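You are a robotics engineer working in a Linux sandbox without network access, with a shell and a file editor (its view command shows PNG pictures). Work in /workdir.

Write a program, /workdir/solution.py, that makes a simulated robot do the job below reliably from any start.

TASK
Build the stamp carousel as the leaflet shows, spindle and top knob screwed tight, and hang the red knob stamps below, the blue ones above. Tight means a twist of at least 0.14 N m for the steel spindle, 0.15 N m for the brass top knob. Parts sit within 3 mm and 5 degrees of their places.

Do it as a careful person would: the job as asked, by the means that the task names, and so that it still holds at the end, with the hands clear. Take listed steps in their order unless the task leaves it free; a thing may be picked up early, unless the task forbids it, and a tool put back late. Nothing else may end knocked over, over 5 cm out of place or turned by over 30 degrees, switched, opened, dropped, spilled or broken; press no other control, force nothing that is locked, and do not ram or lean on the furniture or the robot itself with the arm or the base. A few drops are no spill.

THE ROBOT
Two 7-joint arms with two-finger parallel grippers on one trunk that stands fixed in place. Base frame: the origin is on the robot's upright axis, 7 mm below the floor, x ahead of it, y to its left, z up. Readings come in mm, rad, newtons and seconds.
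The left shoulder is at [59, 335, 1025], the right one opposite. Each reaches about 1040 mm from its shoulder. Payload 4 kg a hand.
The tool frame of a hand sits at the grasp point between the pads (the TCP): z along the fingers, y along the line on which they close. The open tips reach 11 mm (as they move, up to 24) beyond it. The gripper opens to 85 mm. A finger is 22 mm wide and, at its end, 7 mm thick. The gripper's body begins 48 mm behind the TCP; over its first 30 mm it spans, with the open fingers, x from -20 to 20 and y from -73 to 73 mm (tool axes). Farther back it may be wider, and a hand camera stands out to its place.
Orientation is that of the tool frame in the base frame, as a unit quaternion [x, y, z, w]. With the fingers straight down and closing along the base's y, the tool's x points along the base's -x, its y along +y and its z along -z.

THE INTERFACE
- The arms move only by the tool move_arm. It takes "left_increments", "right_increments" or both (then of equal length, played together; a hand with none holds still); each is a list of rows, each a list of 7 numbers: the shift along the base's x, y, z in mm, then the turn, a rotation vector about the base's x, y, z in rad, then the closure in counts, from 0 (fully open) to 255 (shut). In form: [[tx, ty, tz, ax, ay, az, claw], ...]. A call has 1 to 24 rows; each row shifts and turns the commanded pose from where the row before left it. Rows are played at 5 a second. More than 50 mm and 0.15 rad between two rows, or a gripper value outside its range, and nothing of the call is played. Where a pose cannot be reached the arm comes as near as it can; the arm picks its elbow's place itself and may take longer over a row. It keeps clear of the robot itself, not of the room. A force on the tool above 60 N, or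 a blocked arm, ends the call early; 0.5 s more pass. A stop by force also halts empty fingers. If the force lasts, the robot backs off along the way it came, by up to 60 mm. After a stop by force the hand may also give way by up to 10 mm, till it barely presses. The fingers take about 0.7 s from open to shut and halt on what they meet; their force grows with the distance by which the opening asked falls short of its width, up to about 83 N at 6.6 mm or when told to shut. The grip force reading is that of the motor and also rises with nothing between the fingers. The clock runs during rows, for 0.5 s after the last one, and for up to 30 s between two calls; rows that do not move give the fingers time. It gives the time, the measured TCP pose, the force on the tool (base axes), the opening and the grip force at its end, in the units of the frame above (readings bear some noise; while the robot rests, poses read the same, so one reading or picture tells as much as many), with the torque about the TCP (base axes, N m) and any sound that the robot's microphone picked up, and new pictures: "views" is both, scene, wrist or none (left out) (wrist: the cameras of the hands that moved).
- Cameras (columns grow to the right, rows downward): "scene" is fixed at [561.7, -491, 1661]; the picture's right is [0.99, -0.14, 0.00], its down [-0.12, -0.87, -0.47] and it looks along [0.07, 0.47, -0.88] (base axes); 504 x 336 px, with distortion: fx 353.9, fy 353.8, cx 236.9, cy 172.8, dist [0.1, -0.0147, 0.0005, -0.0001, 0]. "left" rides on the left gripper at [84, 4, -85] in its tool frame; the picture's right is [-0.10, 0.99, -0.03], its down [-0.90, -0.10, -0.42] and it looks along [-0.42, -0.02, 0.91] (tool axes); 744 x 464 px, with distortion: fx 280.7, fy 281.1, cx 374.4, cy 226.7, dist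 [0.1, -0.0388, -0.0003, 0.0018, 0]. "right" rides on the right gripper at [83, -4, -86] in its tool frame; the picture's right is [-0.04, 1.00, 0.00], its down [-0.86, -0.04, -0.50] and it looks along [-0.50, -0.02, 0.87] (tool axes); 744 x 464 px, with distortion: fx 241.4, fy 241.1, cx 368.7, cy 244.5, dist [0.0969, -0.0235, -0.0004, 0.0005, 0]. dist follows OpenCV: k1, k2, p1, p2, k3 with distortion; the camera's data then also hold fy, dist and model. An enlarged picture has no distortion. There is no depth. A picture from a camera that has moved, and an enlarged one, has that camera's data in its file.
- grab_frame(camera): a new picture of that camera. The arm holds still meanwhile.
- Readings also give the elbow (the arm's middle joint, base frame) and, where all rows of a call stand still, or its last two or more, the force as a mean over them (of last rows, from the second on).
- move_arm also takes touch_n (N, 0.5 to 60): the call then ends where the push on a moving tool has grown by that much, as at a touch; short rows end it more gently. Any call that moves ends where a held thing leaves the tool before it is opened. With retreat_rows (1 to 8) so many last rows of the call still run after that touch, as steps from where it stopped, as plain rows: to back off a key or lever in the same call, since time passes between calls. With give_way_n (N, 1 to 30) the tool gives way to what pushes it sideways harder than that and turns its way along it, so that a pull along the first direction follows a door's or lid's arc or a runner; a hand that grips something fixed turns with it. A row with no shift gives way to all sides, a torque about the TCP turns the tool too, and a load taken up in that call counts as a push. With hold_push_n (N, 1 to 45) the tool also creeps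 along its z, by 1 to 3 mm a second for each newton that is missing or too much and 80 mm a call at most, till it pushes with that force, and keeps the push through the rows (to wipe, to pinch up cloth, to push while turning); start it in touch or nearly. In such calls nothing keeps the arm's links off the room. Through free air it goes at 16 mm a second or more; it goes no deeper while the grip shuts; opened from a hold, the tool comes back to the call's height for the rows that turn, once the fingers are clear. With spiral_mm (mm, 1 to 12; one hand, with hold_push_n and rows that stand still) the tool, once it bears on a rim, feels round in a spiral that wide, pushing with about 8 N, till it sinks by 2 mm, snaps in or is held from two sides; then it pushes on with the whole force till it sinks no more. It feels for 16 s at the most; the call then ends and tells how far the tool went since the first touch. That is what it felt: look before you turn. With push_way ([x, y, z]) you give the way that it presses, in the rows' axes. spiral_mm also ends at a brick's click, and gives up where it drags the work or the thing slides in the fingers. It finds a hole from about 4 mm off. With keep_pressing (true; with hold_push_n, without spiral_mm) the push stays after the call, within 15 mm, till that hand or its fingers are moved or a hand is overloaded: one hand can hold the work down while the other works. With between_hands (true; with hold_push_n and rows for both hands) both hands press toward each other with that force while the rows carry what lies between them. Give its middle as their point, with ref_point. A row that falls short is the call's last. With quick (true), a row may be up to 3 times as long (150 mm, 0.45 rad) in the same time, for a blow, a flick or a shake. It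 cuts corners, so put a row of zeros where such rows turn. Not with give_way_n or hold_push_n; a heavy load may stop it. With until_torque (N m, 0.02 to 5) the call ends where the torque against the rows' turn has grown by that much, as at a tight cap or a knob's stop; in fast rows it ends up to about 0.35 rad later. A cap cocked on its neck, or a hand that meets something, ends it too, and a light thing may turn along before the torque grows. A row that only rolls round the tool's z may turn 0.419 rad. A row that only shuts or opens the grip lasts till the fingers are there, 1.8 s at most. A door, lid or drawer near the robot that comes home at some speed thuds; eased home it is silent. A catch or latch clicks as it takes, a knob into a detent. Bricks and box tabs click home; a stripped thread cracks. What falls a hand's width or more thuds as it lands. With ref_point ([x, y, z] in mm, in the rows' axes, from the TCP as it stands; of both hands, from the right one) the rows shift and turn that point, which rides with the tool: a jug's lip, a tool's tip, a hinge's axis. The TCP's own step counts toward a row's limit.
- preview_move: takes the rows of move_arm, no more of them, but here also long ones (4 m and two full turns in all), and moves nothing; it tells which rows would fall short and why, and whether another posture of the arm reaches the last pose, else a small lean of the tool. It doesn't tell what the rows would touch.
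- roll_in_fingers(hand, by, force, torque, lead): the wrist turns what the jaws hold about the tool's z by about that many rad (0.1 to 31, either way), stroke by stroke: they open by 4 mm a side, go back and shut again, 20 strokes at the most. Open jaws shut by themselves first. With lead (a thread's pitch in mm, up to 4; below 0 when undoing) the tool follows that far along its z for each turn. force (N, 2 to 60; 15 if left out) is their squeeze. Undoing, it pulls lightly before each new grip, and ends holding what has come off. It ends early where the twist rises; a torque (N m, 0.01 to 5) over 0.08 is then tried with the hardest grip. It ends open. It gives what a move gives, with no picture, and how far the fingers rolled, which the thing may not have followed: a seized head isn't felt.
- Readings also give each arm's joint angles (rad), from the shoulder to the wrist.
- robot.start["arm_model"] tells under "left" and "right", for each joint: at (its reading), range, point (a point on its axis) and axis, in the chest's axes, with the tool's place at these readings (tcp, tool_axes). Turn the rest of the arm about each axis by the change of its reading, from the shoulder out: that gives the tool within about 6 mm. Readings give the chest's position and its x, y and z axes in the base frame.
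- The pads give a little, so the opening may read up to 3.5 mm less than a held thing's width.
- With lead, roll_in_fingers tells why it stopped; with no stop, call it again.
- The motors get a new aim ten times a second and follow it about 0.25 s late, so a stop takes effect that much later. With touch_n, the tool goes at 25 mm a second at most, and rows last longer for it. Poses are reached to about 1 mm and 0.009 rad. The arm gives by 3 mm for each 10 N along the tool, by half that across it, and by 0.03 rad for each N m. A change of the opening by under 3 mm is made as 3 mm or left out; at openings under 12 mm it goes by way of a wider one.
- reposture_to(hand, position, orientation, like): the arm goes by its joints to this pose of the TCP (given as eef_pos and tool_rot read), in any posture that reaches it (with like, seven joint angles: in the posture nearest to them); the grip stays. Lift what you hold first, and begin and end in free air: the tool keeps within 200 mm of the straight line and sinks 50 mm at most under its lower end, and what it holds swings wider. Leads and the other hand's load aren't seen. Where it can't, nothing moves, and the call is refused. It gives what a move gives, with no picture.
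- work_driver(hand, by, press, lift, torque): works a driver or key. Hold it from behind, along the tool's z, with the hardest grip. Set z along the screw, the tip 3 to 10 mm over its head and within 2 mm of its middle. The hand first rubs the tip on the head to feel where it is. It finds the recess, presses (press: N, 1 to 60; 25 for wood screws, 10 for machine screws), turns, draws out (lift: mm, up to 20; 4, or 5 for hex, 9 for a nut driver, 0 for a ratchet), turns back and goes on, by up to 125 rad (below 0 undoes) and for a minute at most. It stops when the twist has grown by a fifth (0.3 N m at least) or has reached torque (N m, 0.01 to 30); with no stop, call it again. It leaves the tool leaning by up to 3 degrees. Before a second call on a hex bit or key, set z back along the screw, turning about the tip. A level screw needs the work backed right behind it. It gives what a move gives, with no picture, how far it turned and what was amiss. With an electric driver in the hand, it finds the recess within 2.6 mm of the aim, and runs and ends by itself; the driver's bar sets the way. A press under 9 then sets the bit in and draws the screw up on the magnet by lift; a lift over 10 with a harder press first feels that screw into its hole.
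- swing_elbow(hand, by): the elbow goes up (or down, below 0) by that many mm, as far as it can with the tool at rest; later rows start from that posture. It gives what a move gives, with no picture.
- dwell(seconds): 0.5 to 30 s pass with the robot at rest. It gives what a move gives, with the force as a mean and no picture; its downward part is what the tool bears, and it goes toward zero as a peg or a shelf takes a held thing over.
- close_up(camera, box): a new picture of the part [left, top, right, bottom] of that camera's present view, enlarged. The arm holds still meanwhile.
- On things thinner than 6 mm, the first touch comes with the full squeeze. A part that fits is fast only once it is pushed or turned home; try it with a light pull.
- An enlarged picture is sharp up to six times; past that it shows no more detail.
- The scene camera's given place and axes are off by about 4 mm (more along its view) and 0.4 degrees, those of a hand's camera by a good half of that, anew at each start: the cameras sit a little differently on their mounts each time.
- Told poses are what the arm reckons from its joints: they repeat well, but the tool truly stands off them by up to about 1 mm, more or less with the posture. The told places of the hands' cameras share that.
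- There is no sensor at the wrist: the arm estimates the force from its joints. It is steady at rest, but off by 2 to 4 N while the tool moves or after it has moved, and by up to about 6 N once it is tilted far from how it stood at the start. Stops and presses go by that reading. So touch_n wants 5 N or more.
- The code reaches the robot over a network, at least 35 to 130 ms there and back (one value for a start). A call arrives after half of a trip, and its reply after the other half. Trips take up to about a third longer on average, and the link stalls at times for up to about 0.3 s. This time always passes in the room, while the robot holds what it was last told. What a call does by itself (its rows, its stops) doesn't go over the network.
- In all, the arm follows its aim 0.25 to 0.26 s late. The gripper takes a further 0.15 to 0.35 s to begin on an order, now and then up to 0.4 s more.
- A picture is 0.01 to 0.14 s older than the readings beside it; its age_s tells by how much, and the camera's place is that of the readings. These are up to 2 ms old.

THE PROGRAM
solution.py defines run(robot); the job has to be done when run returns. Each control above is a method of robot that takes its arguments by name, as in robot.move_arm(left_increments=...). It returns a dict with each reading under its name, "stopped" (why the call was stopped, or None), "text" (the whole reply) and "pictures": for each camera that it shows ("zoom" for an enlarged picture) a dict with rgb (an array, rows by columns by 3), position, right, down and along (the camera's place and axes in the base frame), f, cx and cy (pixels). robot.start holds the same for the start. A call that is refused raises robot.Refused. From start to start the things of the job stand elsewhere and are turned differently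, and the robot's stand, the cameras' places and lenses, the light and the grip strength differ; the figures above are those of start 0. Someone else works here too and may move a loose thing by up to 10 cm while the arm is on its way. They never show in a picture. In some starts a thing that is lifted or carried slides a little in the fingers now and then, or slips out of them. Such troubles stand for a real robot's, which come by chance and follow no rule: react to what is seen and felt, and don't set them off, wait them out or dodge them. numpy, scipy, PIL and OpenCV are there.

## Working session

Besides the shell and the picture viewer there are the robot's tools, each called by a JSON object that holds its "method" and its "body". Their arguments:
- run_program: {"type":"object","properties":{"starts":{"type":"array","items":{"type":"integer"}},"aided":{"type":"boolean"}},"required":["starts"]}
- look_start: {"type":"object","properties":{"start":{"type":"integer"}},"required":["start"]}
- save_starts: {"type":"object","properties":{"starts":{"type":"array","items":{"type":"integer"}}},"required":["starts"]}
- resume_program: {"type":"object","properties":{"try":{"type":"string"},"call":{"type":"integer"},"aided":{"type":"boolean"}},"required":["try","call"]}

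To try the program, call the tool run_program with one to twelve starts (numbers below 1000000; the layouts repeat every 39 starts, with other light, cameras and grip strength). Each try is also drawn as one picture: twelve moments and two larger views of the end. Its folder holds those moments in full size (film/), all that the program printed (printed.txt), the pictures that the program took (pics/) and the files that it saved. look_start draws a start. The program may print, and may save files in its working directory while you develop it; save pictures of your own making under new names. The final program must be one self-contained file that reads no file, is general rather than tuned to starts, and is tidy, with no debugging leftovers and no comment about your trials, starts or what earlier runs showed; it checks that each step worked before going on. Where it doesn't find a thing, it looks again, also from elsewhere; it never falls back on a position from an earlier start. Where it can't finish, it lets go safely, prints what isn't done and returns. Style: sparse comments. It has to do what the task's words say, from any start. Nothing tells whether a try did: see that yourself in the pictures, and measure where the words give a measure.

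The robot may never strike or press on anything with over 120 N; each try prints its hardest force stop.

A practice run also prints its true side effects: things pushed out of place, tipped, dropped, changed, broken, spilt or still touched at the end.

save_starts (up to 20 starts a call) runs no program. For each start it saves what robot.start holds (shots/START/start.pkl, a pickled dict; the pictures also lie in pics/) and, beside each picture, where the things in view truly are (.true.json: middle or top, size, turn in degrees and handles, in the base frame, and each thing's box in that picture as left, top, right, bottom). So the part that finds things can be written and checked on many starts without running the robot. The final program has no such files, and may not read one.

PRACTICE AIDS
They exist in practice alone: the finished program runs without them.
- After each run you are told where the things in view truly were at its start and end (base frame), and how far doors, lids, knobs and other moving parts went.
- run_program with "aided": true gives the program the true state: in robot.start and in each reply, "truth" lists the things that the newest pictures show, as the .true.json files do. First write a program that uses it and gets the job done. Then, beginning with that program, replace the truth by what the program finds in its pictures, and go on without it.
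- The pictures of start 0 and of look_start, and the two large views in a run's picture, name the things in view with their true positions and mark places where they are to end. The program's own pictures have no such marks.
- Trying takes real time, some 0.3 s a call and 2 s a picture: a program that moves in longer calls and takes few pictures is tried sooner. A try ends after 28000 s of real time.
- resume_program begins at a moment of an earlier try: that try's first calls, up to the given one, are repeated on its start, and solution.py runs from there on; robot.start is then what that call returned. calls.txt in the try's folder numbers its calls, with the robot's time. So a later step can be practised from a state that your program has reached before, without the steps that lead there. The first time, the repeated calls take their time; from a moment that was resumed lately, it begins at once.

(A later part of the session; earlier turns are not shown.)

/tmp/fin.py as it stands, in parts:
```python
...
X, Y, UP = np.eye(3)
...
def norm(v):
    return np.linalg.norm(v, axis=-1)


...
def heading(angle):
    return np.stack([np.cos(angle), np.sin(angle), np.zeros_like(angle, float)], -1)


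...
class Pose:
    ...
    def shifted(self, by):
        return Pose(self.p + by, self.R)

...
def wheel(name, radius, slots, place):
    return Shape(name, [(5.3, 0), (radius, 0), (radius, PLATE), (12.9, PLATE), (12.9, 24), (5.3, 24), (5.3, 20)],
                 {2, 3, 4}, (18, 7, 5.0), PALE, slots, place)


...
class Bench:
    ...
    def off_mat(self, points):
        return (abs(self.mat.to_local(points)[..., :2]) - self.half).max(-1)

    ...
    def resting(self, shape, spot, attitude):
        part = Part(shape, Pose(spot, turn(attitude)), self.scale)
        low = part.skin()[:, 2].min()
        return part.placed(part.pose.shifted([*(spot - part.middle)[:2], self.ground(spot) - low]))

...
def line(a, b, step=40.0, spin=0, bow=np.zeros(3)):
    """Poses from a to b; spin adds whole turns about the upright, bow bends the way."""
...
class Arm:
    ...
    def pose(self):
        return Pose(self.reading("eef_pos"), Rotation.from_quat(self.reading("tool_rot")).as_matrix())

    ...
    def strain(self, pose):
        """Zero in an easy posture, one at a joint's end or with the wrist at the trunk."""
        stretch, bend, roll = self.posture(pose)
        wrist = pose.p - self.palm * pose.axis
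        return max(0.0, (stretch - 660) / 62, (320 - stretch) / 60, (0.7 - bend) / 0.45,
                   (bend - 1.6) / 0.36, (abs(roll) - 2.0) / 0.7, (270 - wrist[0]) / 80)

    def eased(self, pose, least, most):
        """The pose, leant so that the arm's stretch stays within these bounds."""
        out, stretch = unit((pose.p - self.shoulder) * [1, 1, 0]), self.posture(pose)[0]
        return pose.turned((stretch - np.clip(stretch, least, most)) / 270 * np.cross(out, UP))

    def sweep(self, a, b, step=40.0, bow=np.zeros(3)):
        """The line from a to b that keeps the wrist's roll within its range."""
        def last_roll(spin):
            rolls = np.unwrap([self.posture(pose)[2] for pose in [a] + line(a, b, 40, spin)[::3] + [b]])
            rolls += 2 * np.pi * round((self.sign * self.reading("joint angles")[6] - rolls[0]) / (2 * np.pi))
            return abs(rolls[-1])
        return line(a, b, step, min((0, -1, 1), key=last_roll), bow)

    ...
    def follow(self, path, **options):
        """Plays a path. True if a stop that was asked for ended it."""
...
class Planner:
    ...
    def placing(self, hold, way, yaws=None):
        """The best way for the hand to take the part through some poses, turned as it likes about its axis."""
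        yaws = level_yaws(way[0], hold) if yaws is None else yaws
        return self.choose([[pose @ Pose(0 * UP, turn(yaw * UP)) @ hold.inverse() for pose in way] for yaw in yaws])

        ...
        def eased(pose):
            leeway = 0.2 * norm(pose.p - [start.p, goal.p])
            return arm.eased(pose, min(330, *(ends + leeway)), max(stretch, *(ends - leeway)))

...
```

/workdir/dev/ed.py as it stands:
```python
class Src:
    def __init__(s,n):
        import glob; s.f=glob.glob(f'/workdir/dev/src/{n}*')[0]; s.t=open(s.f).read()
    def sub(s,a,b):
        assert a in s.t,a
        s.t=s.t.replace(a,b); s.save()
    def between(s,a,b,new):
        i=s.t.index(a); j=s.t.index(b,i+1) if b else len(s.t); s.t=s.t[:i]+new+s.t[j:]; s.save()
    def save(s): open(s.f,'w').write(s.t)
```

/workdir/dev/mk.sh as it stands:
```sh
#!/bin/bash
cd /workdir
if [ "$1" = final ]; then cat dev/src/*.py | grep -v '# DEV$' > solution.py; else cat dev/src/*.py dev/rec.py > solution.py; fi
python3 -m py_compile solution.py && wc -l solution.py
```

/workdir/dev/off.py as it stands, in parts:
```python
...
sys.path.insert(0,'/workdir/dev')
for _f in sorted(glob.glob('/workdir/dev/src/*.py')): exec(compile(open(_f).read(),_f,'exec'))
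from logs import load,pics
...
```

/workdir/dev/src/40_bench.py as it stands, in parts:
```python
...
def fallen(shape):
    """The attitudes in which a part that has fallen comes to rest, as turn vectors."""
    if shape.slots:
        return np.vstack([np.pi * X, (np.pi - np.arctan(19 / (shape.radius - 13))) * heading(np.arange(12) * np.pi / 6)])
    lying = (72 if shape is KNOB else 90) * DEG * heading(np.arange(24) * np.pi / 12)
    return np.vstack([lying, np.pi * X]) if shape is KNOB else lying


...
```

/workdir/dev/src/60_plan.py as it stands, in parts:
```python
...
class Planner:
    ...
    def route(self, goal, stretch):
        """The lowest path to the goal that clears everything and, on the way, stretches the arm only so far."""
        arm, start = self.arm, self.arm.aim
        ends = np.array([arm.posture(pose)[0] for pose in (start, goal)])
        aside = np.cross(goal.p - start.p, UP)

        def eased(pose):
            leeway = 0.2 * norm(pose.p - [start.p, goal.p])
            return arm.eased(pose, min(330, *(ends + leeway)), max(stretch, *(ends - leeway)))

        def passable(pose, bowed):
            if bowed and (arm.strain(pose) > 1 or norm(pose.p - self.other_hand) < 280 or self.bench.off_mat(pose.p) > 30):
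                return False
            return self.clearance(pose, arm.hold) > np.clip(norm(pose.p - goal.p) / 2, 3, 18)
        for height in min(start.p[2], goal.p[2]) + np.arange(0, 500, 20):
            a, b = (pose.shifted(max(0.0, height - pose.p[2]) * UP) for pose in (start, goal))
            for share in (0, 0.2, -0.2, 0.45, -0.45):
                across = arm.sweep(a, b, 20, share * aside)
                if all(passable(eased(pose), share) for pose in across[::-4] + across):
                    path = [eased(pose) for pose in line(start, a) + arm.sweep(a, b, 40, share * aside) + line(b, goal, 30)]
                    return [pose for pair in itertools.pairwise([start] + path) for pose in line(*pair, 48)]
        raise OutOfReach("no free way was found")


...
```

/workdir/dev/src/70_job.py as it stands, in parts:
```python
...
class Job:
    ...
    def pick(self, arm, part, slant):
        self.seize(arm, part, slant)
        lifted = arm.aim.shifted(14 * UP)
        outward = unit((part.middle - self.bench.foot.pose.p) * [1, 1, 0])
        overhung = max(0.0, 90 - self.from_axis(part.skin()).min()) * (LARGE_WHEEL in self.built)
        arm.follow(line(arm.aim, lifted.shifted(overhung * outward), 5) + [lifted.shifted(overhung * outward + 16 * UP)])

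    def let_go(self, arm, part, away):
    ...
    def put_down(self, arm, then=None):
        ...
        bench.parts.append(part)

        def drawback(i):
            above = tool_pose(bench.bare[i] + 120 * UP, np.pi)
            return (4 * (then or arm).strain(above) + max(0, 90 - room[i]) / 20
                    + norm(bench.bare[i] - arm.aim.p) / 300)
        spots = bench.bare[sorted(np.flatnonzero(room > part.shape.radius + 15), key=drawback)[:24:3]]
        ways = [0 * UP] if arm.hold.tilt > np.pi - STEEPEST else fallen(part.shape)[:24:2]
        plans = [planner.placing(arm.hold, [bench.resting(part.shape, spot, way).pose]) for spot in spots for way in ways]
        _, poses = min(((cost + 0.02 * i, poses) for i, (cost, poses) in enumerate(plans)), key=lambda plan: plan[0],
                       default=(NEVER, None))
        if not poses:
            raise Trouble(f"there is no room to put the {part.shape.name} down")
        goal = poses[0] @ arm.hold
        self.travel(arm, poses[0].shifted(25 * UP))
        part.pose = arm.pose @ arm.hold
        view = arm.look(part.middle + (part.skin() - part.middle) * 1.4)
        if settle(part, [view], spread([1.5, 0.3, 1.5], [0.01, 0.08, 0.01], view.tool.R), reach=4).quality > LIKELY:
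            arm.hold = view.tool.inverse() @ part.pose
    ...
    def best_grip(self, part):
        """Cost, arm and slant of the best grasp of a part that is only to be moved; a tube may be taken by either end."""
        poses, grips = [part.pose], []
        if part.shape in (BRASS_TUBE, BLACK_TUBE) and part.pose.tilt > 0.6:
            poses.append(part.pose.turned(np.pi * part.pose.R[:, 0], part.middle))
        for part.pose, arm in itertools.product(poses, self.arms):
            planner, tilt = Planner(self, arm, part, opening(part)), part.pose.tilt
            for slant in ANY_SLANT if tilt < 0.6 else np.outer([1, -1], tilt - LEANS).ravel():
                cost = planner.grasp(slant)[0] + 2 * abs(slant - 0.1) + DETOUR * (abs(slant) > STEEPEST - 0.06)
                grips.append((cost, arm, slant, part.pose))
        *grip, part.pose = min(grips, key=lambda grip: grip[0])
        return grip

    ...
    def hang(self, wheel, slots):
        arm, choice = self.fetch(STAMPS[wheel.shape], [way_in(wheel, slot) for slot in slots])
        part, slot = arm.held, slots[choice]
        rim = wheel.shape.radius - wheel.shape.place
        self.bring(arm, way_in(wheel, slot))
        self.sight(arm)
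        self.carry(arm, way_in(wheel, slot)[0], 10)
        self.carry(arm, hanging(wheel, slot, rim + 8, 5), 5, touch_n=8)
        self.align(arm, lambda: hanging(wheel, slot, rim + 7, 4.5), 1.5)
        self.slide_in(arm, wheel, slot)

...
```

```bash
cd /workdir && cat > /tmp/e2.py <<'EOF'
import sys,glob; sys.path.insert(0,'/workdir/dev')
from ed import Src
s=Src('40')
s.sub('''        return np.vstack([np.pi * X, (np.pi - np.arctan(19 / (shape.radius - 13))) * heading(np.arange(12) * np.pi / 6)])
''','''        on_hub_and_rim = np.pi - np.arctan(19 / (shape.radius - 13))
        return np.vstack([np.pi * X, on_hub_and_rim * heading(np.arange(12) * np.pi / 6)])
''')
s=Src('60')
s.sub('''        def passable(pose, bowed):
            if bowed and (arm.strain(pose) > 1 or norm(pose.p - self.other_hand) < 280 or self.bench.off_mat(pose.p) > 30):
                return False
''','''        def astray(pose):
            return arm.strain(pose) > 1 or norm(pose.p - self.other_hand) < 280 or self.bench.off_mat(pose.p) > 30

        def passable(pose, bowed):
            if bowed and astray(pose):
                return False
''')
s.sub('''                    path = [eased(pose) for pose in line(start, a) + arm.sweep(a, b, 40, share * aside) + line(b, goal, 30)]
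                    return [pose for pair in itertools.pairwise([start] + path) for pose in line(*pair, 48)]
''','''                    path = map(eased, line(start, a) + arm.sweep(a, b, 40, share * aside) + line(b, goal, 30))
                    return [pose for pair in itertools.pairwise([start, *path]) for pose in line(*pair, 48)]
''')
s=Src('70')
s.sub('''        lifted = arm.aim.shifted(14 * UP)
        outward''','''        outward''')
s.sub('''        arm.follow(line(arm.aim, lifted.shifted(overhung * outward), 5) + [lifted.shifted(overhung * outward + 16 * UP)])
''','''        free = arm.aim.shifted(14 * UP + overhung * outward)
        arm.follow(line(arm.aim, free, 5) + [free.shifted(16 * UP)])
''')
s.sub('''        plans = [planner.placing(arm.hold, [bench.resting(part.shape, spot, way).pose]) for spot in spots for way in ways]
''','''        plans = [planner.placing(arm.hold, [bench.resting(part.shape, spot, way).pose])
                 for spot in spots for way in ways]
''')
s.sub('''"""Cost, arm and slant of the best grasp of a part that is only to be moved; a tube may be taken by either end."""''',
'''"""Cost, arm and slant of the best grasp of a part that is only to be moved; a tube has no top end."""''')
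s.sub('''        part, slot = arm.held, slots[choice]
        rim = wheel.shape.radius - wheel.shape.place
''','''        slot, rim = slots[choice], wheel.shape.radius - wheel.shape.place
''')
fs=sorted(glob.glob('/workdir/dev/src/*.py'))
for f in fs:
    t=open(f).read().strip('\n')+'\n'+('\n\n' if f!=fs[-1] else '')
    open(f,'w').write(t)
EOF
python3 /tmp/e2.py && dev/mk.sh && cat dev/src/*.py | grep -v '# DEV$' | awk 'length>120' | wc -l
```

```text
1861 solution.py
0
```

{"method": "run_program", "body": {"starts": [117,118,119,120,121,122,123,124,125,126,127]}}

```text
start 117: the program ran to its end; ended at 1063 s after 469 calls; force stops 0; side effects: none; picture: runs/021_start117/film.png
truly, at the start (base frame, mm): iron carousel foot middle [639.0, 5.0, 771.0], turned 92.0 degrees; brass spacer tube middle [524.0, -112.0, 778.0], turned -167.0 degrees; large slotted wheel middle [694.0, 303.0, 765.0], turned -49.0 degrees; red knob stamp middle [474.0, 142.0, 783.0], turned -109.0 degrees; red knob stamp middle [688.0, -123.0, 783.0], turned -168.0 degrees; red knob stamp middle [783.0, -277.0, 779.0], turned 163.0 degrees; red knob stamp middle [724.0, -190.0, 783.0], turned -144.0 degrees; red knob stamp middle [669.0, -176.0, 783.0], turned 22.0 degrees; black spacer tube middle [791.0, 55.0, 775.0], turned 89.0 degrees; small slotted wheel middle [454.0, 313.0, 765.0], turned 116.0 degrees; blue knob stamp middle [755.0, -72.0, 783.0], turned 117.0 degrees; blue knob stamp middle [500.0, -67.0, 783.0], turned -105.0 degrees; blue knob stamp middle [662.0, -304.0, 776.0], turned 13.0 degrees; blue knob stamp middle [766.0, 142.0, 783.0], turned -145.0 degrees; steel spindle middle [688.0, 167.0, 842.0], turned 166.0 degrees; brass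 top knob middle [508.0, 40.0, 766.0], turned 169.0 degrees
truly, at the end (base frame, mm): iron carousel foot middle [639.0, 6.0, 771.0], turned 82.0 degrees; brass spacer tube middle [639.0, 6.0, 817.0], turned 58.0 degrees; large slotted wheel middle [639.0, 6.0, 852.0], turned -59.0 degrees; red knob stamp middle [644.0, 63.0, 831.0], turned -128.0 degrees; red knob stamp middle [602.0, -36.0, 831.0], turned -151.0 degrees; red knob stamp middle [668.0, -43.0, 831.0], turned -139.0 degrees; red knob stamp middle [695.0, 18.0, 831.0], turned -130.0 degrees; red knob stamp middle [587.0, 28.0, 831.0], turned 13.0 degrees; black spacer tube middle [639.0, 6.0, 892.0], turned 63.0 degrees; small slotted wheel middle [639.0, 6.0, 931.0], turned 175.0 degrees; blue knob stamp middle [637.0, -32.0, 911.0], turned -173.0 degrees; blue knob stamp middle [643.0, 43.0, 911.0], turned -140.0 degrees; blue knob stamp middle [602.0, 9.0, 911.0], turned -7.0 degrees; blue knob stamp middle [677.0, 2.0, 911.0], turned -135.0 degrees; steel spindle middle [639.0, 6.0, 864.0], turned 105.0 degrees; brass top knob middle [639.0, 6.0, 956.0], turned 16.0 degrees
646s Setback: the knob is not where it was.
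998s Setback: the blue stamp cannot be placed as it is held.
1062s The carousel is built and all stamps hang on it.

start 118: the program ran to its end; ended at 1035 s after 430 calls; force stops 0; side effects: none; picture: runs/021_start118/film.png
truly, at the start (base frame, mm): iron carousel foot middle [445.0, 102.0, 773.0], turned -91.0 degrees; brass spacer tube middle [358.0, 269.0, 780.0], turned -125.0 degrees; large slotted wheel middle [536.0, 349.0, 767.0], turned -158.0 degrees; red knob stamp middle [367.0, -136.0, 786.0], turned -104.0 degrees; red knob stamp middle [374.0, -201.0, 786.0], turned -86.0 degrees; red knob stamp middle [499.0, -130.0, 786.0], turned -54.0 degrees; red knob stamp middle [488.0, -193.0, 786.0], turned 2.0 degrees; red knob stamp middle [501.0, -40.0, 786.0], turned -124.0 degrees; black spacer tube middle [296.0, 82.0, 778.0], turned 77.0 degrees; small slotted wheel middle [315.0, 422.0, 767.0], turned 28.0 degrees; blue knob stamp middle [545.0, 146.0, 786.0], turned -148.0 degrees; blue knob stamp middle [345.0, 80.0, 786.0], turned -75.0 degrees; blue knob stamp middle [555.0, -162.0, 786.0], turned 106.0 degrees; blue knob stamp middle [580.0, -99.0, 786.0], turned -61.0 degrees; steel spindle middle [570.0, 210.0, 846.0], turned 153.0 degrees; brass top knob middle [287.0, 256.0, 760.0], turned 103.0 degrees
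truly, at the end (base frame, mm): iron carousel foot middle [444.0, 102.0, 773.0], turned -99.0 degrees; brass spacer tube middle [444.0, 102.0, 820.0], turned -164.0 degrees; large slotted wheel middle [444.0, 102.0, 856.0], turned -81.0 degrees; red knob stamp middle [502.0, 93.0, 835.0], turned -130.0 degrees; red knob stamp middle [392.0, 76.0, 835.0], turned -58.0 degrees; red knob stamp middle [471.0, 155.0, 835.0], turned -65.0 degrees; red knob stamp middle [454.0, 44.0, 835.0], turned 11.0 degrees; red knob stamp middle [403.0, 143.0, 835.0], turned -139.0 degrees; black spacer tube middle [444.0, 102.0, 897.0], turned 67.0 degrees; small slotted wheel middle [444.0, 102.0, 938.0], turned -10.0 degrees; blue knob stamp middle [483.0, 97.0, 917.0], turned 152.0 degrees; blue knob stamp middle [451.0, 140.0, 917.0], turned 179.0 degrees; blue knob stamp middle [407.0, 109.0, 917.0], turned 67.0 degrees; blue knob stamp middle [438.0, 64.0, 917.0], turned -26.0 degrees; steel spindle middle [444.0, 102.0, 869.0], turned 146.0 degrees; brass top knob middle [444.0, 102.0, 963.0], turned 78.0 degrees
1034s The carousel is built and all stamps hang on it.

start 119: the program ran to its end; ended at 1826 s after 1052 calls; force stops 0; side effects: none; picture: runs/021_start119/film.png
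truly, at the start (base frame, mm): iron carousel foot middle [518.0, 64.0, 763.0], turned -101.0 degrees; brass spacer tube middle [431.0, 154.0, 771.0], turned 65.0 degrees; large slotted wheel middle [597.0, 294.0, 758.0], turned 35.0 degrees; red knob stamp middle [544.0, -342.0, 769.0], turned -79.0 degrees; red knob stamp middle [458.0, -244.0, 776.0], turned 19.0 degrees; red knob stamp middle [363.0, -109.0, 772.0], turned 60.0 degrees; red knob stamp middle [620.0, 9.0, 776.0], turned -156.0 degrees; red knob stamp middle [399.0, 72.0, 776.0], turned 29.0 degrees; black spacer tube middle [696.0, 39.0, 768.0], turned 85.0 degrees; small slotted wheel middle [416.0, 331.0, 758.0], turned 121.0 degrees; blue knob stamp middle [648.0, -160.0, 776.0], turned -104.0 degrees; blue knob stamp middle [532.0, 165.0, 776.0], turned -4.0 degrees; blue knob stamp middle [397.0, -293.0, 769.0], turned 85.0 degrees; blue knob stamp middle [360.0, -31.0, 769.0], turned 36.0 degrees; steel spindle middle [655.0, 164.0, 837.0], turned 104.0 degrees; brass top knob middle [370.0, 199.0, 751.0], turned 112.0 degrees
truly, at the end (base frame, mm): iron carousel foot middle [519.0, 64.0, 763.0], turned -104.0 degrees; large slotted wheel middle [519.0, 64.0, 847.0], turned 126.0 degrees; red knob stamp middle [459.0, 0.0, 764.0], turned 60.0 degrees; red knob stamp middle [519.0, 5.0, 826.0], turned 34.0 degrees; red knob stamp middle [464.0, 46.0, 826.0], turned 3.0 degrees; red knob stamp middle [575.0, 47.0, 826.0], turned -159.0 degrees; red knob stamp middle [553.0, 112.0, 826.0], turned 68.0 degrees; black spacer tube middle [696.0, 39.0, 768.0], turned 85.0 degrees; small slotted wheel middle [416.0, 331.0, 758.0], turned 121.0 degrees; blue knob stamp middle [648.0, -160.0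, 776.0], turned -104.0 degrees; blue knob stamp middle [532.0, 165.0, 776.0], turned -4.0 degrees; blue knob stamp middle [397.0, -293.0, 769.0], turned 85.0 degrees; blue knob stamp middle [424.0, -116.0, 776.0], turned -12.0 degrees; steel spindle middle [519.0, 64.0, 860.0], turned 124.0 degrees; brass top knob middle [370.0, 199.0, 751.0], turned 112.0 degrees
332s Setback: the part left the fingers.
489s Setback: the part left the fingers.
835s Setback: no good grasp on the red stamp was found.
948s Setback: no good grasp on the red stamp was found.
1070s Setback: no good grasp on the red stamp was found.
1230s Setback: the part left the fingers.
1405s Setback: no good grasp on the red stamp was found.
1529s Setback: no good grasp on the red stamp was found.
1698s Setback: no good grasp on the red stamp was found.
1819s Setback: no good grasp on the red stamp was found.
1819s Stopped: no good grasp on the red stamp was found.
1825s Not done: the black tube is not on; the small wheel is not on; the knob is not on; 1 of the red stamps are not in place; 4 of the blue stamps are not in place.

start 120: the program ran to its end; ended at 394 s after 66 calls; force stops 0; side effects: none; picture: runs/021_start120/film.png
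truly, at the start (base frame, mm): iron carousel foot middle [448.0, 55.0, 760.0], turned -46.0 degrees; brass spacer tube middle [384.0, 195.0, 767.0], turned -110.0 degrees; large slotted wheel middle [569.0, 276.0, 754.0], turned 42.0 degrees; red knob stamp middle [478.0, -273.0, 773.0], turned 166.0 degrees; red knob stamp middle [550.0, -171.0, 773.0], turned 160.0 degrees; red knob stamp middle [339.0, -226.0, 768.0], turned 57.0 degrees; red knob stamp middle [386.0, -113.0, 773.0], turned -129.0 degrees; red knob stamp middle [610.0, -194.0, 773.0], turned 68.0 degrees; black spacer tube middle [573.0, 13.0, 772.0], turned 94.0 degrees; small slotted wheel middle [390.0, 297.0, 754.0], turned -7.0 degrees; blue knob stamp middle [386.0, -336.0, 765.0], turned 125.0 degrees; blue knob stamp middle [588.0, 70.0, 773.0], turned 25.0 degrees; blue knob stamp middle [466.0, -125.0, 773.0], turned 26.0 degrees; blue knob stamp middle [654.0, 1.0, 773.0], turned 74.0 degrees; steel spindle middle [639.0, 139.0, 833.0], turned 25.0 degrees; brass top knob middle [615.0, -90.0, 755.0], turned -131.0 degrees
truly, at the end (base frame, mm): iron carousel foot middle [454.0, 37.0, 760.0], turned -72.0 degrees; brass spacer tube middle [384.0, 195.0, 767.0], turned -110.0 degrees; large slotted wheel middle [568.0, 276.0, 754.0], turned 42.0 degrees; red knob stamp middle [478.0, -274.0, 773.0], turned 166.0 degrees; red knob stamp middle [549.0, -172.0, 773.0], turned 160.0 degrees; red knob stamp middle [338.0, -226.0, 768.0], turned 57.0 degrees; red knob stamp middle [386.0, -113.0, 773.0], turned -129.0 degrees; red knob stamp middle [610.0, -194.0, 773.0], turned 68.0 degrees; black spacer tube middle [573.0, 13.0, 772.0], turned 94.0 degrees; small slotted wheel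 middle [390.0, 297.0, 754.0], turned -7.0 degrees; blue knob stamp middle [386.0, -336.0, 765.0], turned 125.0 degrees; blue knob stamp middle [588.0, 70.0, 773.0], turned 25.0 degrees; blue knob stamp middle [466.0, -125.0, 773.0], turned 26.0 degrees; blue knob stamp middle [654.0, 1.0, 773.0], turned 74.0 degrees; steel spindle middle [454.0, 37.0, 856.0], turned 43.0 degrees; brass top knob middle [615.0, -90.0, 755.0], turned -131.0 degrees
387s Setback: the carousel is not where it was.
387s Stopped: <<run_path>.Shape object at 0x7fcb295ae990>.
393s Not done: the spindle is not on; the brass tube is not on; the large wheel is not on; the black tube is not on; the small wheel is not on; the knob is not on; 5 of the red stamps are not in place; 4 of the blue stamps are not in place.

start 121: the program ran to its end; ended at 382 s after 68 calls; force stops 0; side effects: none; picture: runs/021_start121/film.png
truly, at the start (base frame, mm): iron carousel foot middle [354.0, -82.0, 758.0], turned 7.0 degrees; brass spacer tube middle [458.0, 52.0, 765.0], turned -95.0 degrees; large slotted wheel middle [550.0, 212.0, 752.0], turned -5.0 degrees; red knob stamp middle [387.0, 92.0, 771.0], turned -144.0 degrees; red knob stamp middle [304.0, -377.0, 771.0], turned 98.0 degrees; red knob stamp middle [481.0, -416.0, 763.0], turned 120.0 degrees; red knob stamp middle [552.0, -73.0, 771.0], turned 88.0 degrees; red knob stamp middle [438.0, -243.0, 771.0], turned 76.0 degrees; black spacer tube middle [366.0, -204.0, 770.0], turned 17.0 degrees; small slotted wheel middle [380.0, 218.0, 752.0], turned -7.0 degrees; blue knob stamp middle [605.0, -68.0, 771.0], turned -16.0 degrees; blue knob stamp middle [556.0, -329.0, 771.0], turned 72.0 degrees; blue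 knob stamp middle [394.0, -362.0, 771.0], turned -63.0 degrees; blue knob stamp middle [475.0, -111.0, 771.0], turned 43.0 degrees; steel spindle middle [578.0, 39.0, 833.0], turned -93.0 degrees; brass top knob middle [311.0, 296.0, 745.0], turned -57.0 degrees
truly, at the end (base frame, mm): iron carousel foot middle [362.0, -93.0, 758.0], turned -10.0 degrees; brass spacer tube middle [460.0, 52.0, 765.0], turned -95.0 degrees; large slotted wheel middle [552.0, 212.0, 752.0], turned -4.0 degrees; red knob stamp middle [389.0, 92.0, 771.0], turned -144.0 degrees; red knob stamp middle [307.0, -377.0, 771.0], turned 98.0 degrees; red knob stamp middle [481.0, -416.0, 763.0], turned 120.0 degrees; red knob stamp middle [554.0, -72.0, 771.0], turned 88.0 degrees; red knob stamp middle [441.0, -243.0, 771.0], turned 76.0 degrees; black spacer tube middle [369.0, -203.0, 770.0], turned 17.0 degrees; small slotted wheel middle [382.0, 218.0, 752.0], turned -7.0 degrees; blue knob stamp middle [607.0, -68.0, 771.0], turned -16.0 degrees; blue knob stamp middle [558.0, -329.0, 771.0], turned 72.0 degrees; blue knob stamp middle [397.0, -362.0, 771.0], turned -63.0 degrees; blue knob stamp middle [477.0, -111.0, 771.0], turned 43.0 degrees; steel spindle middle [362.0, -93.0, 856.0], turned -133.0 degrees; brass top knob middle [311.0, 296.0, 745.0], turned -57.0 degrees
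376s Setback: the carousel is not where it was.
376s Stopped: <<run_path>.Shape object at 0x7f3218f9a990>.
382s Not done: the spindle is not on; the brass tube is not on; the large wheel is not on; the black tube is not on; the small wheel is not on; the knob is not on; 5 of the red stamps are not in place; 4 of the blue stamps are not in place.

start 122: the program ran to its end; ended at 996 s after 420 calls; force stops 0; side effects: none; picture: runs/021_start122/film.png
truly, at the start (base frame, mm): iron carousel foot middle [550.0, 48.0, 762.0], turned -92.0 degrees; brass spacer tube middle [551.0, 240.0, 770.0], turned 123.0 degrees; large slotted wheel middle [629.0, 348.0, 756.0], turned -3.0 degrees; red knob stamp middle [439.0, 27.0, 775.0], turned -21.0 degrees; red knob stamp middle [400.0, -72.0, 775.0], turned 139.0 degrees; red knob stamp middle [640.0, -78.0, 775.0], turned 46.0 degrees; red knob stamp middle [550.0, -84.0, 775.0], turned 141.0 degrees; red knob stamp middle [416.0, -275.0, 775.0], turned 176.0 degrees; black spacer tube middle [467.0, -36.0, 775.0], turned 10.0 degrees; small slotted wheel middle [434.0, 245.0, 756.0], turned -52.0 degrees; blue knob stamp middle [631.0, -193.0, 775.0], turned 177.0 degrees; blue knob stamp middle [619.0, -248.0, 775.0], turned -15.0 degrees; blue knob stamp middle [662.0, -247.0, 775.0], turned -10.0 degrees; blue knob stamp middle [490.0, -284.0, 775.0], turned -119.0 degrees; steel spindle middle [663.0, 135.0, 836.0], turned -52.0 degrees; brass top knob middle [676.0, 10.0, 757.0], turned -57.0 degrees
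truly, at the end (base frame, mm): iron carousel foot middle [550.0, 47.0, 762.0], turned -102.0 degrees; brass spacer tube middle [550.0, 47.0, 810.0], turned 113.0 degrees; large slotted wheel middle [550.0, 47.0, 846.0], turned 87.0 degrees; red knob stamp middle [606.0, 62.0, 825.0], turned 114.0 degrees; red knob stamp middle [553.0, 106.0, 825.0], turned 166.0 degrees; red knob stamp middle [513.0, 2.0, 825.0], turned 35.0 degrees; red knob stamp middle [495.0, 69.0, 825.0], turned -166.0 degrees; red knob stamp middle [582.0, -2.0, 825.0], turned 135.0 degrees; black spacer tube middle [550.0, 47.0, 887.0], turned 91.0 degrees; small slotted wheel middle [550.0, 48.0, 928.0], turned -74.0 degrees; blue knob stamp middle [588.0, 59.0, 906.0], turned 163.0 degrees; blue knob stamp middle [513.0, 37.0, 906.0], turned -29.0 degrees; blue knob stamp middle [561.0, 10.0, 906.0], turned 80.0 degrees; blue knob stamp middle [540.0, 85.0, 906.0], turned -43.0 degrees; steel spindle middle [550.0, 47.0, 859.0], turned 129.0 degrees; brass top knob middle [550.0, 47.0, 953.0], turned 125.0 degrees
996s The carousel is built and all stamps hang on it.

start 123: the program ran to its end; ended at 1061 s after 398 calls; force stops 0; side effects: none; picture: runs/021_start123/film.png
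truly, at the start (base frame, mm): iron carousel foot middle [493.0, -13.0, 768.0], turned 77.0 degrees; brass spacer tube middle [486.0, 75.0, 776.0], turned 64.0 degrees; large slotted wheel middle [543.0, 275.0, 763.0], turned 44.0 degrees; red knob stamp middle [370.0, 51.0, 781.0], turned 136.0 degrees; red knob stamp middle [474.0, -218.0, 781.0], turned 79.0 degrees; red knob stamp middle [598.0, -323.0, 781.0], turned -117.0 degrees; red knob stamp middle [405.0, -340.0, 781.0], turned -162.0 degrees; red knob stamp middle [347.0, -37.0, 781.0], turned 10.0 degrees; black spacer tube middle [318.0, 38.0, 773.0], turned -28.0 degrees; small slotted wheel middle [367.0, 231.0, 763.0], turned 93.0 degrees; blue knob stamp middle [570.0, -285.0, 781.0], turned -152.0 degrees; blue knob stamp middle [600.0, -72.0, 781.0], turned -142.0 degrees; blue knob stamp middle [405.0, -132.0, 781.0], turned -91.0 degrees; blue knob stamp middle [620.0, -142.0, 781.0], turned 105.0 degrees; steel spindle middle [571.0, 91.0, 843.0], turned -137.0 degrees; brass top knob middle [307.0, -151.0, 756.0], turned -76.0 degrees
truly, at the end (base frame, mm): iron carousel foot middle [492.0, -13.0, 768.0], turned 62.0 degrees; brass spacer tube middle [492.0, -14.0, 817.0], turned 141.0 degrees; large slotted wheel middle [491.0, -14.0, 853.0], turned 3.0 degrees; red knob stamp middle [507.0, 43.0, 831.0], turned 135.0 degrees; red knob stamp middle [550.0, -10.0, 831.0], turned 82.0 degrees; red knob stamp middle [442.0, 18.0, 831.0], turned -15.0 degrees; red knob stamp middle [514.0, -68.0, 831.0], turned -125.0 degrees; red knob stamp middle [446.0, -51.0, 831.0], turned 5.0 degrees; black spacer tube middle [491.0, -13.0, 894.0], turned -27.0 degrees; small slotted wheel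 middle [492.0, -13.0, 936.0], turned 21.0 degrees; blue knob stamp middle [528.0, 1.0, 914.0], turned -161.0 degrees; blue knob stamp middle [478.0, 23.0, 914.0], turned -30.0 degrees; blue knob stamp middle [505.0, -50.0, 914.0], turned -69.0 degrees; blue knob stamp middle [455.0, -28.0, 914.0], turned 97.0 degrees; steel spindle middle [492.0, -13.0, 866.0], turned -56.0 degrees; brass top knob middle [492.0, -13.0, 961.0], turned 63.0 degrees
1060s The carousel is built and all stamps hang on it.

start 124: the program ran to its end; ended at 1101 s after 474 calls; force stops 0; side effects: none; picture: runs/021_start124/film.png
truly, at the start (base frame, mm): iron carousel foot middle [503.0, -55.0, 759.0], turned 9.0 degrees; brass spacer tube middle [462.0, 243.0, 767.0], turned -140.0 degrees; large slotted wheel middle [550.0, 332.0, 753.0], turned -161.0 degrees; red knob stamp middle [333.0, -92.0, 772.0], turned -28.0 degrees; red knob stamp middle [268.0, -262.0, 768.0], turned 105.0 degrees; red knob stamp middle [296.0, 41.0, 768.0], turned 19.0 degrees; red knob stamp middle [302.0, -151.0, 772.0], turned 58.0 degrees; red knob stamp middle [563.0, -195.0, 772.0], turned -44.0 degrees; black spacer tube middle [352.0, 133.0, 772.0], turned -17.0 degrees; small slotted wheel middle [382.0, 359.0, 753.0], turned -107.0 degrees; blue knob stamp middle [535.0, 144.0, 772.0], turned -133.0 degrees; blue knob stamp middle [419.0, -219.0, 772.0], turned 162.0 degrees; blue knob stamp middle [466.0, -159.0, 772.0], turned 5.0 degrees; blue knob stamp middle [507.0, -242.0, 772.0], turned 140.0 degrees; steel spindle middle [591.0, 151.0, 835.0], turned 10.0 degrees; brass top knob middle [333.0, 86.0, 754.0], turned 160.0 degrees
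truly, at the end (base frame, mm): iron carousel foot middle [503.0, -53.0, 759.0], turned -1.0 degrees; brass spacer tube middle [503.0, -53.0, 808.0], turned -31.0 degrees; large slotted wheel middle [503.0, -53.0, 845.0], turned -88.0 degrees; red knob stamp middle [447.0, -74.0, 823.0], turned -53.0 degrees; red knob stamp middle [467.0, -6.0, 823.0], turned 131.0 degrees; red knob stamp middle [538.0, -3.0, 823.0], turned 45.0 degrees; red knob stamp middle [561.0, -70.0, 823.0], turned 12.0 degrees; red knob stamp middle [505.0, -113.0, 823.0], turned -13.0 degrees; black spacer tube middle [503.0, -53.0, 887.0], turned -28.0 degrees; small slotted wheel middle [503.0, -53.0, 928.0], turned 146.0 degrees; blue knob stamp middle [470.0, -31.0, 907.0], turned -122.0 degrees; blue knob stamp middle [524.0, -20.0, 907.0], turned 174.0 degrees; blue knob stamp middle [536.0, -75.0, 907.0], turned 76.0 degrees; blue knob stamp middle [481.0, -86.0, 907.0], turned 166.0 degrees; steel spindle middle [503.0, -53.0, 858.0], turned 43.0 degrees; brass top knob middle [503.0, -53.0, 954.0], turned 177.0 degrees
307s Setback: the brass tube is not where it was.
1101s The carousel is built and all stamps hang on it.

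start 125: the program ran to its end; ended at 1174 s after 478 calls; force stops 0; side effects: none; picture: runs/021_start125/film.png
truly, at the start (base frame, mm): iron carousel foot middle [430.0, 96.0, 773.0], turned -102.0 degrees; brass spacer tube middle [561.0, -12.0, 781.0], turned 122.0 degrees; large slotted wheel middle [455.0, 353.0, 768.0], turned 66.0 degrees; red knob stamp middle [540.0, 142.0, 786.0], turned 107.0 degrees; red knob stamp middle [355.0, -130.0, 786.0], turned 135.0 degrees; red knob stamp middle [378.0, -206.0, 786.0], turned 25.0 degrees; red knob stamp middle [514.0, -73.0, 786.0], turned 59.0 degrees; red knob stamp middle [287.0, 99.0, 782.0], turned 64.0 degrees; black spacer tube middle [601.0, 85.0, 786.0], turned 92.0 degrees; small slotted wheel middle [309.0, 338.0, 768.0], turned 142.0 degrees; blue knob stamp middle [428.0, 216.0, 786.0], turned 137.0 degrees; blue knob stamp middle [578.0, -104.0, 786.0], turned 171.0 degrees; blue knob stamp middle [559.0, -152.0, 786.0], turned 141.0 degrees; blue knob stamp middle [409.0, -84.0, 786.0], turned -151.0 degrees; steel spindle middle [515.0, 251.0, 846.0], turned -123.0 degrees; brass top knob middle [302.0, 2.0, 761.0], turned 166.0 degrees
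truly, at the end (base frame, mm): iron carousel foot middle [429.0, 98.0, 773.0], turned -111.0 degrees; brass spacer tube middle [430.0, 98.0, 820.0], turned 83.0 degrees; large slotted wheel middle [429.0, 97.0, 856.0], turned 40.0 degrees; red knob stamp middle [473.0, 135.0, 835.0], turned 101.0 degrees; red knob stamp middle [372.0, 94.0, 835.0], turned -179.0 degrees; red knob stamp middle [416.0, 41.0, 835.0], turned 11.0 degrees; red knob stamp middle [408.0, 151.0, 835.0], turned 21.0 degrees; red knob stamp middle [478.0, 67.0, 835.0], turned 31.0 degrees; black spacer tube middle [429.0, 97.0, 896.0], turned 92.0 degrees; small slotted wheel middle [429.0, 98.0, 936.0], turned 113.0 degrees; blue knob stamp middle [464.0, 112.0, 915.0], turned 101.0 degrees; blue knob stamp middle [395.0, 83.0, 915.0], turned 148.0 degrees; blue knob stamp middle [444.0, 63.0, 915.0], turned -151.0 degrees; blue knob stamp middle [415.0, 133.0, 915.0], turned -158.0 degrees; steel spindle middle [429.0, 98.0, 868.0], turned -110.0 degrees; brass top knob middle [429.0, 98.0, 960.0], turned -122.0 degrees
528s Setback: the red stamp is not where it was.
615s Setback: the black tube is not on the carousel.
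1174s The carousel is built and all stamps hang on it.

start 126: the program ran to its end; ended at 1058 s after 459 calls; force stops 0; side effects: none; picture: runs/021_start126/film.png
truly, at the start (base frame, mm): iron carousel foot middle [487.0, -76.0, 758.0], turned -83.0 degrees; brass spacer tube middle [322.0, -52.0, 766.0], turned 146.0 degrees; large slotted wheel middle [561.0, 253.0, 753.0], turned 150.0 degrees; red knob stamp middle [307.0, -281.0, 772.0], turned 171.0 degrees; red knob stamp middle [571.0, -393.0, 772.0], turned 29.0 degrees; red knob stamp middle [432.0, -418.0, 772.0], turned -20.0 degrees; red knob stamp middle [278.0, -400.0, 768.0], turned -104.0 degrees; red knob stamp middle [572.0, -173.0, 772.0], turned -85.0 degrees; black spacer tube middle [395.0, 109.0, 771.0], turned -123.0 degrees; small slotted wheel middle [369.0, 285.0, 751.0], turned -108.0 degrees; blue knob stamp middle [486.0, -281.0, 772.0], turned 166.0 degrees; blue knob stamp middle [324.0, -114.0, 772.0], turned -121.0 degrees; blue knob stamp middle [499.0, -421.0, 772.0], turned -31.0 degrees; blue knob stamp middle [363.0, -281.0, 772.0], turned 42.0 degrees; steel spindle middle [576.0, 16.0, 835.0], turned 30.0 degrees; brass top knob middle [390.0, 71.0, 754.0], turned -119.0 degrees
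truly, at the end (base frame, mm): iron carousel foot middle [488.0, -76.0, 758.0], turned -96.0 degrees; brass spacer tube middle [488.0, -77.0, 808.0], turned 150.0 degrees; large slotted wheel middle [488.0, -76.0, 845.0], turned 133.0 degrees; red knob stamp middle [549.0, -88.0, 823.0], turned 55.0 degrees; red knob stamp middle [518.0, -23.0, 823.0], turned 30.0 degrees; red knob stamp middle [496.0, -137.0, 823.0], turned 33.0 degrees; red knob stamp middle [446.0, -32.0, 823.0], turned 60.0 degrees; red knob stamp middle [433.0, -102.0, 823.0], turned -15.0 degrees; black spacer tube middle [488.0, -77.0, 888.0], turned -104.0 degrees; small slotted wheel middle [488.0, -77.0, 930.0], turned 115.0 degrees; blue knob stamp middle [471.0, -41.0, 908.0], turned -109.0 degrees; blue knob stamp middle [505.0, -113.0, 908.0], turned -80.0 degrees; blue knob stamp middle [525.0, -60.0, 908.0], turned -21.0 degrees; blue knob stamp middle [452.0, -94.0, 908.0], turned 23.0 degrees; steel spindle middle [488.0, -76.0, 859.0], turned -143.0 degrees; brass top knob middle [488.0, -76.0, 956.0], turned 39.0 degrees
526s Setback: the red stamp cannot be placed as it is held.
1058s The carousel is built and all stamps hang on it.

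start 127: the program ran to its end; ended at 1193 s after 472 calls; force stops 0; side effects: none; picture: runs/021_start127/film.png
truly, at the start (base frame, mm): iron carousel foot middle [575.0, -72.0, 757.0], turned -73.0 degrees; brass spacer tube middle [387.0, -232.0, 765.0], turned -143.0 degrees; large slotted wheel middle [581.0, 157.0, 752.0], turned 89.0 degrees; red knob stamp middle [416.0, -66.0, 771.0], turned -119.0 degrees; red knob stamp middle [311.0, -360.0, 771.0], turned -142.0 degrees; red knob stamp middle [311.0, -48.0, 766.0], turned -22.0 degrees; red knob stamp middle [528.0, -386.0, 771.0], turned 92.0 degrees; red knob stamp middle [333.0, -264.0, 771.0], turned -10.0 degrees; black spacer tube middle [358.0, 77.0, 770.0], turned -137.0 degrees; small slotted wheel middle [408.0, 239.0, 752.0], turned 92.0 degrees; blue knob stamp middle [341.0, -136.0, 771.0], turned -50.0 degrees; blue knob stamp middle [583.0, -246.0, 771.0], turned -55.0 degrees; blue knob stamp middle [521.0, -310.0, 771.0], turned 137.0 degrees; blue knob stamp middle [602.0, -344.0, 771.0], turned 98.0 degrees; steel spindle middle [607.0, 37.0, 834.0], turned 100.0 degrees; brass top knob middle [427.0, -128.0, 753.0], turned -94.0 degrees
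truly, at the end (base frame, mm): iron carousel foot middle [574.0, -71.0, 757.0], turned -79.0 degrees; brass spacer tube middle [574.0, -71.0, 807.0], turned 177.0 degrees; large slotted wheel middle [574.0, -71.0, 844.0], turned 103.0 degrees; red knob stamp middle [551.0, -127.0, 822.0], turned -139.0 degrees; red knob stamp middle [561.0, -12.0, 822.0], turned -67.0 degrees; red knob stamp middle [627.0, -40.0, 822.0], turned 56.0 degrees; red knob stamp middle [620.0, -111.0, 822.0], turned 172.0 degrees; red knob stamp middle [514.0, -66.0, 822.0], turned -30.0 degrees; black spacer tube middle [574.0, -71.0, 886.0], turned 153.0 degrees; small slotted wheel middle [574.0, -71.0, 929.0], turned 157.0 degrees; blue knob stamp middle [590.0, -34.0, 907.0], turned -136.0 degrees; blue knob stamp middle [558.0, -107.0, 907.0], turned -14.0 degrees; blue knob stamp middle [610.0, -87.0, 907.0], turned 83.0 degrees; blue knob stamp middle [537.0, -55.0, 907.0], turned 59.0 degrees; steel spindle middle [574.0, -71.0, 857.0], turned 3.0 degrees; brass top knob middle [574.0, -71.0, 954.0], turned 137.0 degrees
1086s Setback: the part left the fingers.
1192s The carousel is built and all stamps hang on it.
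```

```bash
cd /workdir; for n in 120 121; do echo == $n; grep -v cand runs/021_start$n/notes.txt | cut -c1-330; tail -22 runs/021_start$n/calls.txt | cut -c1-150; done
```

```text
== 120
32 51s survey 0.95 [520.6 39.1 742.1] [447.8 55.0 743.0] ([-0.3 1.8 2.1] [0.9 -0.3 3.5]) ()
32 51s fetch spindle 1.11e-05 0.000836 0.000847
37 88s pick spindle left 0 [639.9 137.7 895.4] [-1.0 0.1 -0.1] 0.728
44 98s   watch [0.4 0.2 0.9] [-0.1 1.0 -0.9] (0.57) ()
44 98s   sight 0.691 [0.0 0.6 -1.4] 0.487
46 102s      ! move_arm stopped in row 13 (left hand): the force on the tool changed by as muc
47 103s   lowered 6.1 [-3.2 -0.5 -2.0]
51 106s   watch [0.9 -1.9 2.4] [-0.1 1.8 -0.6] (0.6) ()
51 106s   confirm spindle [0.2 -1.1 4.7] 0.714
53 168s   roll 15.0 6 [447.3 55.2 925.7] 15.6 None
54 239s   roll 15.0 6 [446.7 55.4 924.4] 15.6 None
55 309s      ! roll_in_fingers it turns too hard, or the strokes slip, at about 0.15 N m
55 309s   roll 12.5 7 [447.2 55.2 923.6] 15.2 it turns too hard, or the strokes slip, at about 0.15 N m
56 375s      ! roll_in_fingers the grip shut on nothing
56 375s   roll 8.7 5 [451.4 52.3 924.6] 0 the grip shut on nothing
59 384s      ! move_arm stopped in row 24 (left hand): the torque grew by the amount asked; th
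63 387s   watch [-3.2 1.0 0.2] [-3.9 2.0 -0.3] (0.21) ()
63 387s >>> Setback: the carousel is not where it was.
63 387s >>> Stopped: <<run_path>.Shape object at 0x7fcb295ae990>.
63 387s Traceback (most recent call last):
  File "solution.py", line 1814, in run
    work()
    ~~~~^^
  File "solution.py", line 1768, in build
    self.persist(self.tighten, shape)
    ~~~~~~~~~~~~^^^^^^^^^^^^^^^^^^^^^
  File "solution.py", line 1738, in persist
    return step(*arguments)
  File "solution.py", line 1635, in tighten
    part = self.built[shape]
           ~~~~~~~~~~^^^^^^^
KeyError: <<run_path>.Shape object at 0x7fcb295ae990>

66 393s >>> Not done: the spindle is not on; the brass tube is not on; the large wheel is not on; the black tube is not on; the small wheel is not on; the knob is not on; 5 of the red stamps are not in place; 4 of the blue stamps are not in place.
45 99.6 s move_arm
46 102.7 s move_arm
47 103.7 s move_arm
48 105.0 s move_arm
49 106.0 s move_arm
50 106.0 s close_up
51 106.1 s close_up
52 107.5 s move_arm
53 168.5 s roll_in_fingers
54 239.1 s roll_in_fingers
55 309.6 s roll_in_fingers
56 375.6 s roll_in_fingers
57 377.5 s move_arm
58 378.5 s move_arm
59 384.4 s move_arm
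60 385.7 s move_arm
61 387.3 s move_arm
62 387.3 s close_up
63 387.4 s close_up
64 387.7 s preview_move
65 393.0 s move_arm
66 393.8 s move_arm
== 121
32 51s survey 0.97 [453.4 -52.8 740.1] [353.7 -81.0 741.0] ([-1.1 0.2 1.8] [-0.3 1.0 1.7]) ()
32 51s fetch spindle 0.000277 7.04e-06 0.293
37 88s pick spindle left 0 [578.0 40.1 897.4] [-0.8 0.0 -0.1] 0.77
44 97s   watch [0.1 -0.7 0.3] [0.5 0.1 -0.3] (0.76) ()
44 97s   sight 0.691 [0.1 1.0 -0.3] 0.367
47 99s   watch [0.3 0.1 -0.0] [0.5 -0.1 0.1] (0.76) ()
47 99s   sight 0.688 [-0.1 -0.1 0.3] 0.33
49 103s      ! move_arm stopped in row 13 (left hand): the force on the tool changed by as muc
50 104s   lowered 6.1 [-2.0 0.6 -0.5]
54 107s   watch [-0.5 0.1 0.0] [-0.1 -0.3 0.6] (0.76) ()
54 107s   confirm spindle [-0.0 -0.2 6.9] 0.724
56 169s   roll 15.0 6 [354.1 -80.8 930.1] 15.6 None
57 238s   roll 15.0 6 [354.0 -80.8 928.1] 15.6 None
58 299s   roll 14.0 5 [353.5 -80.4 926.9] 16.1 None
59 366s   roll 7.5 5 [366.1 -87.4 932.0] 35.5 None
62 373s      ! move_arm stopped in row 9 (left hand): the torque grew by the amount asked; the
66 376s   watch [-0.7 2.6 0.1] [-3.8 0.5 -0.4] (0.22) ()
66 376s >>> Setback: the carousel is not where it was.
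66 376s >>> Stopped: <<run_path>.Shape object at 0x7f3218f9a990>.
66 376s Traceback (most recent call last):
  File "solution.py", line 1814, in run
    work()
    ~~~~^^
  File "solution.py", line 1768, in build
    self.persist(self.tighten, shape)
    ~~~~~~~~~~~~^^^^^^^^^^^^^^^^^^^^^
  File "solution.py", line 1738, in persist
    return step(*arguments)
  File "solution.py", line 1635, in tighten
    part = self.built[shape]
           ~~~~~~~~~~^^^^^^^
KeyError: <<run_path>.Shape object at 0x7f3218f9a990>

68 382s >>> Not done: the spindle is not on; the brass tube is not on; the large wheel is not on; the black tube is not on; the small wheel is not on; the knob is not on; 5 of the red stamps are not in place; 4 of the blue stamps are not in place.
47 99.4 s close_up
48 100.6 s move_arm
49 103.8 s move_arm
50 104.7 s move_arm
51 106.0 s move_arm
52 107.0 s move_arm
53 107.0 s close_up
54 107.1 s close_up
55 108.5 s move_arm
56 169.2 s roll_in_fingers
57 238.6 s roll_in_fingers
58 299.1 s roll_in_fingers
59 366.4 s roll_in_fingers
60 369.2 s move_arm
61 370.7 s move_arm
62 373.5 s move_arm
63 374.9 s move_arm
64 376.4 s move_arm
65 376.4 s close_up
66 376.5 s close_up
67 376.7 s preview_move
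68 382.1 s move_arm
```

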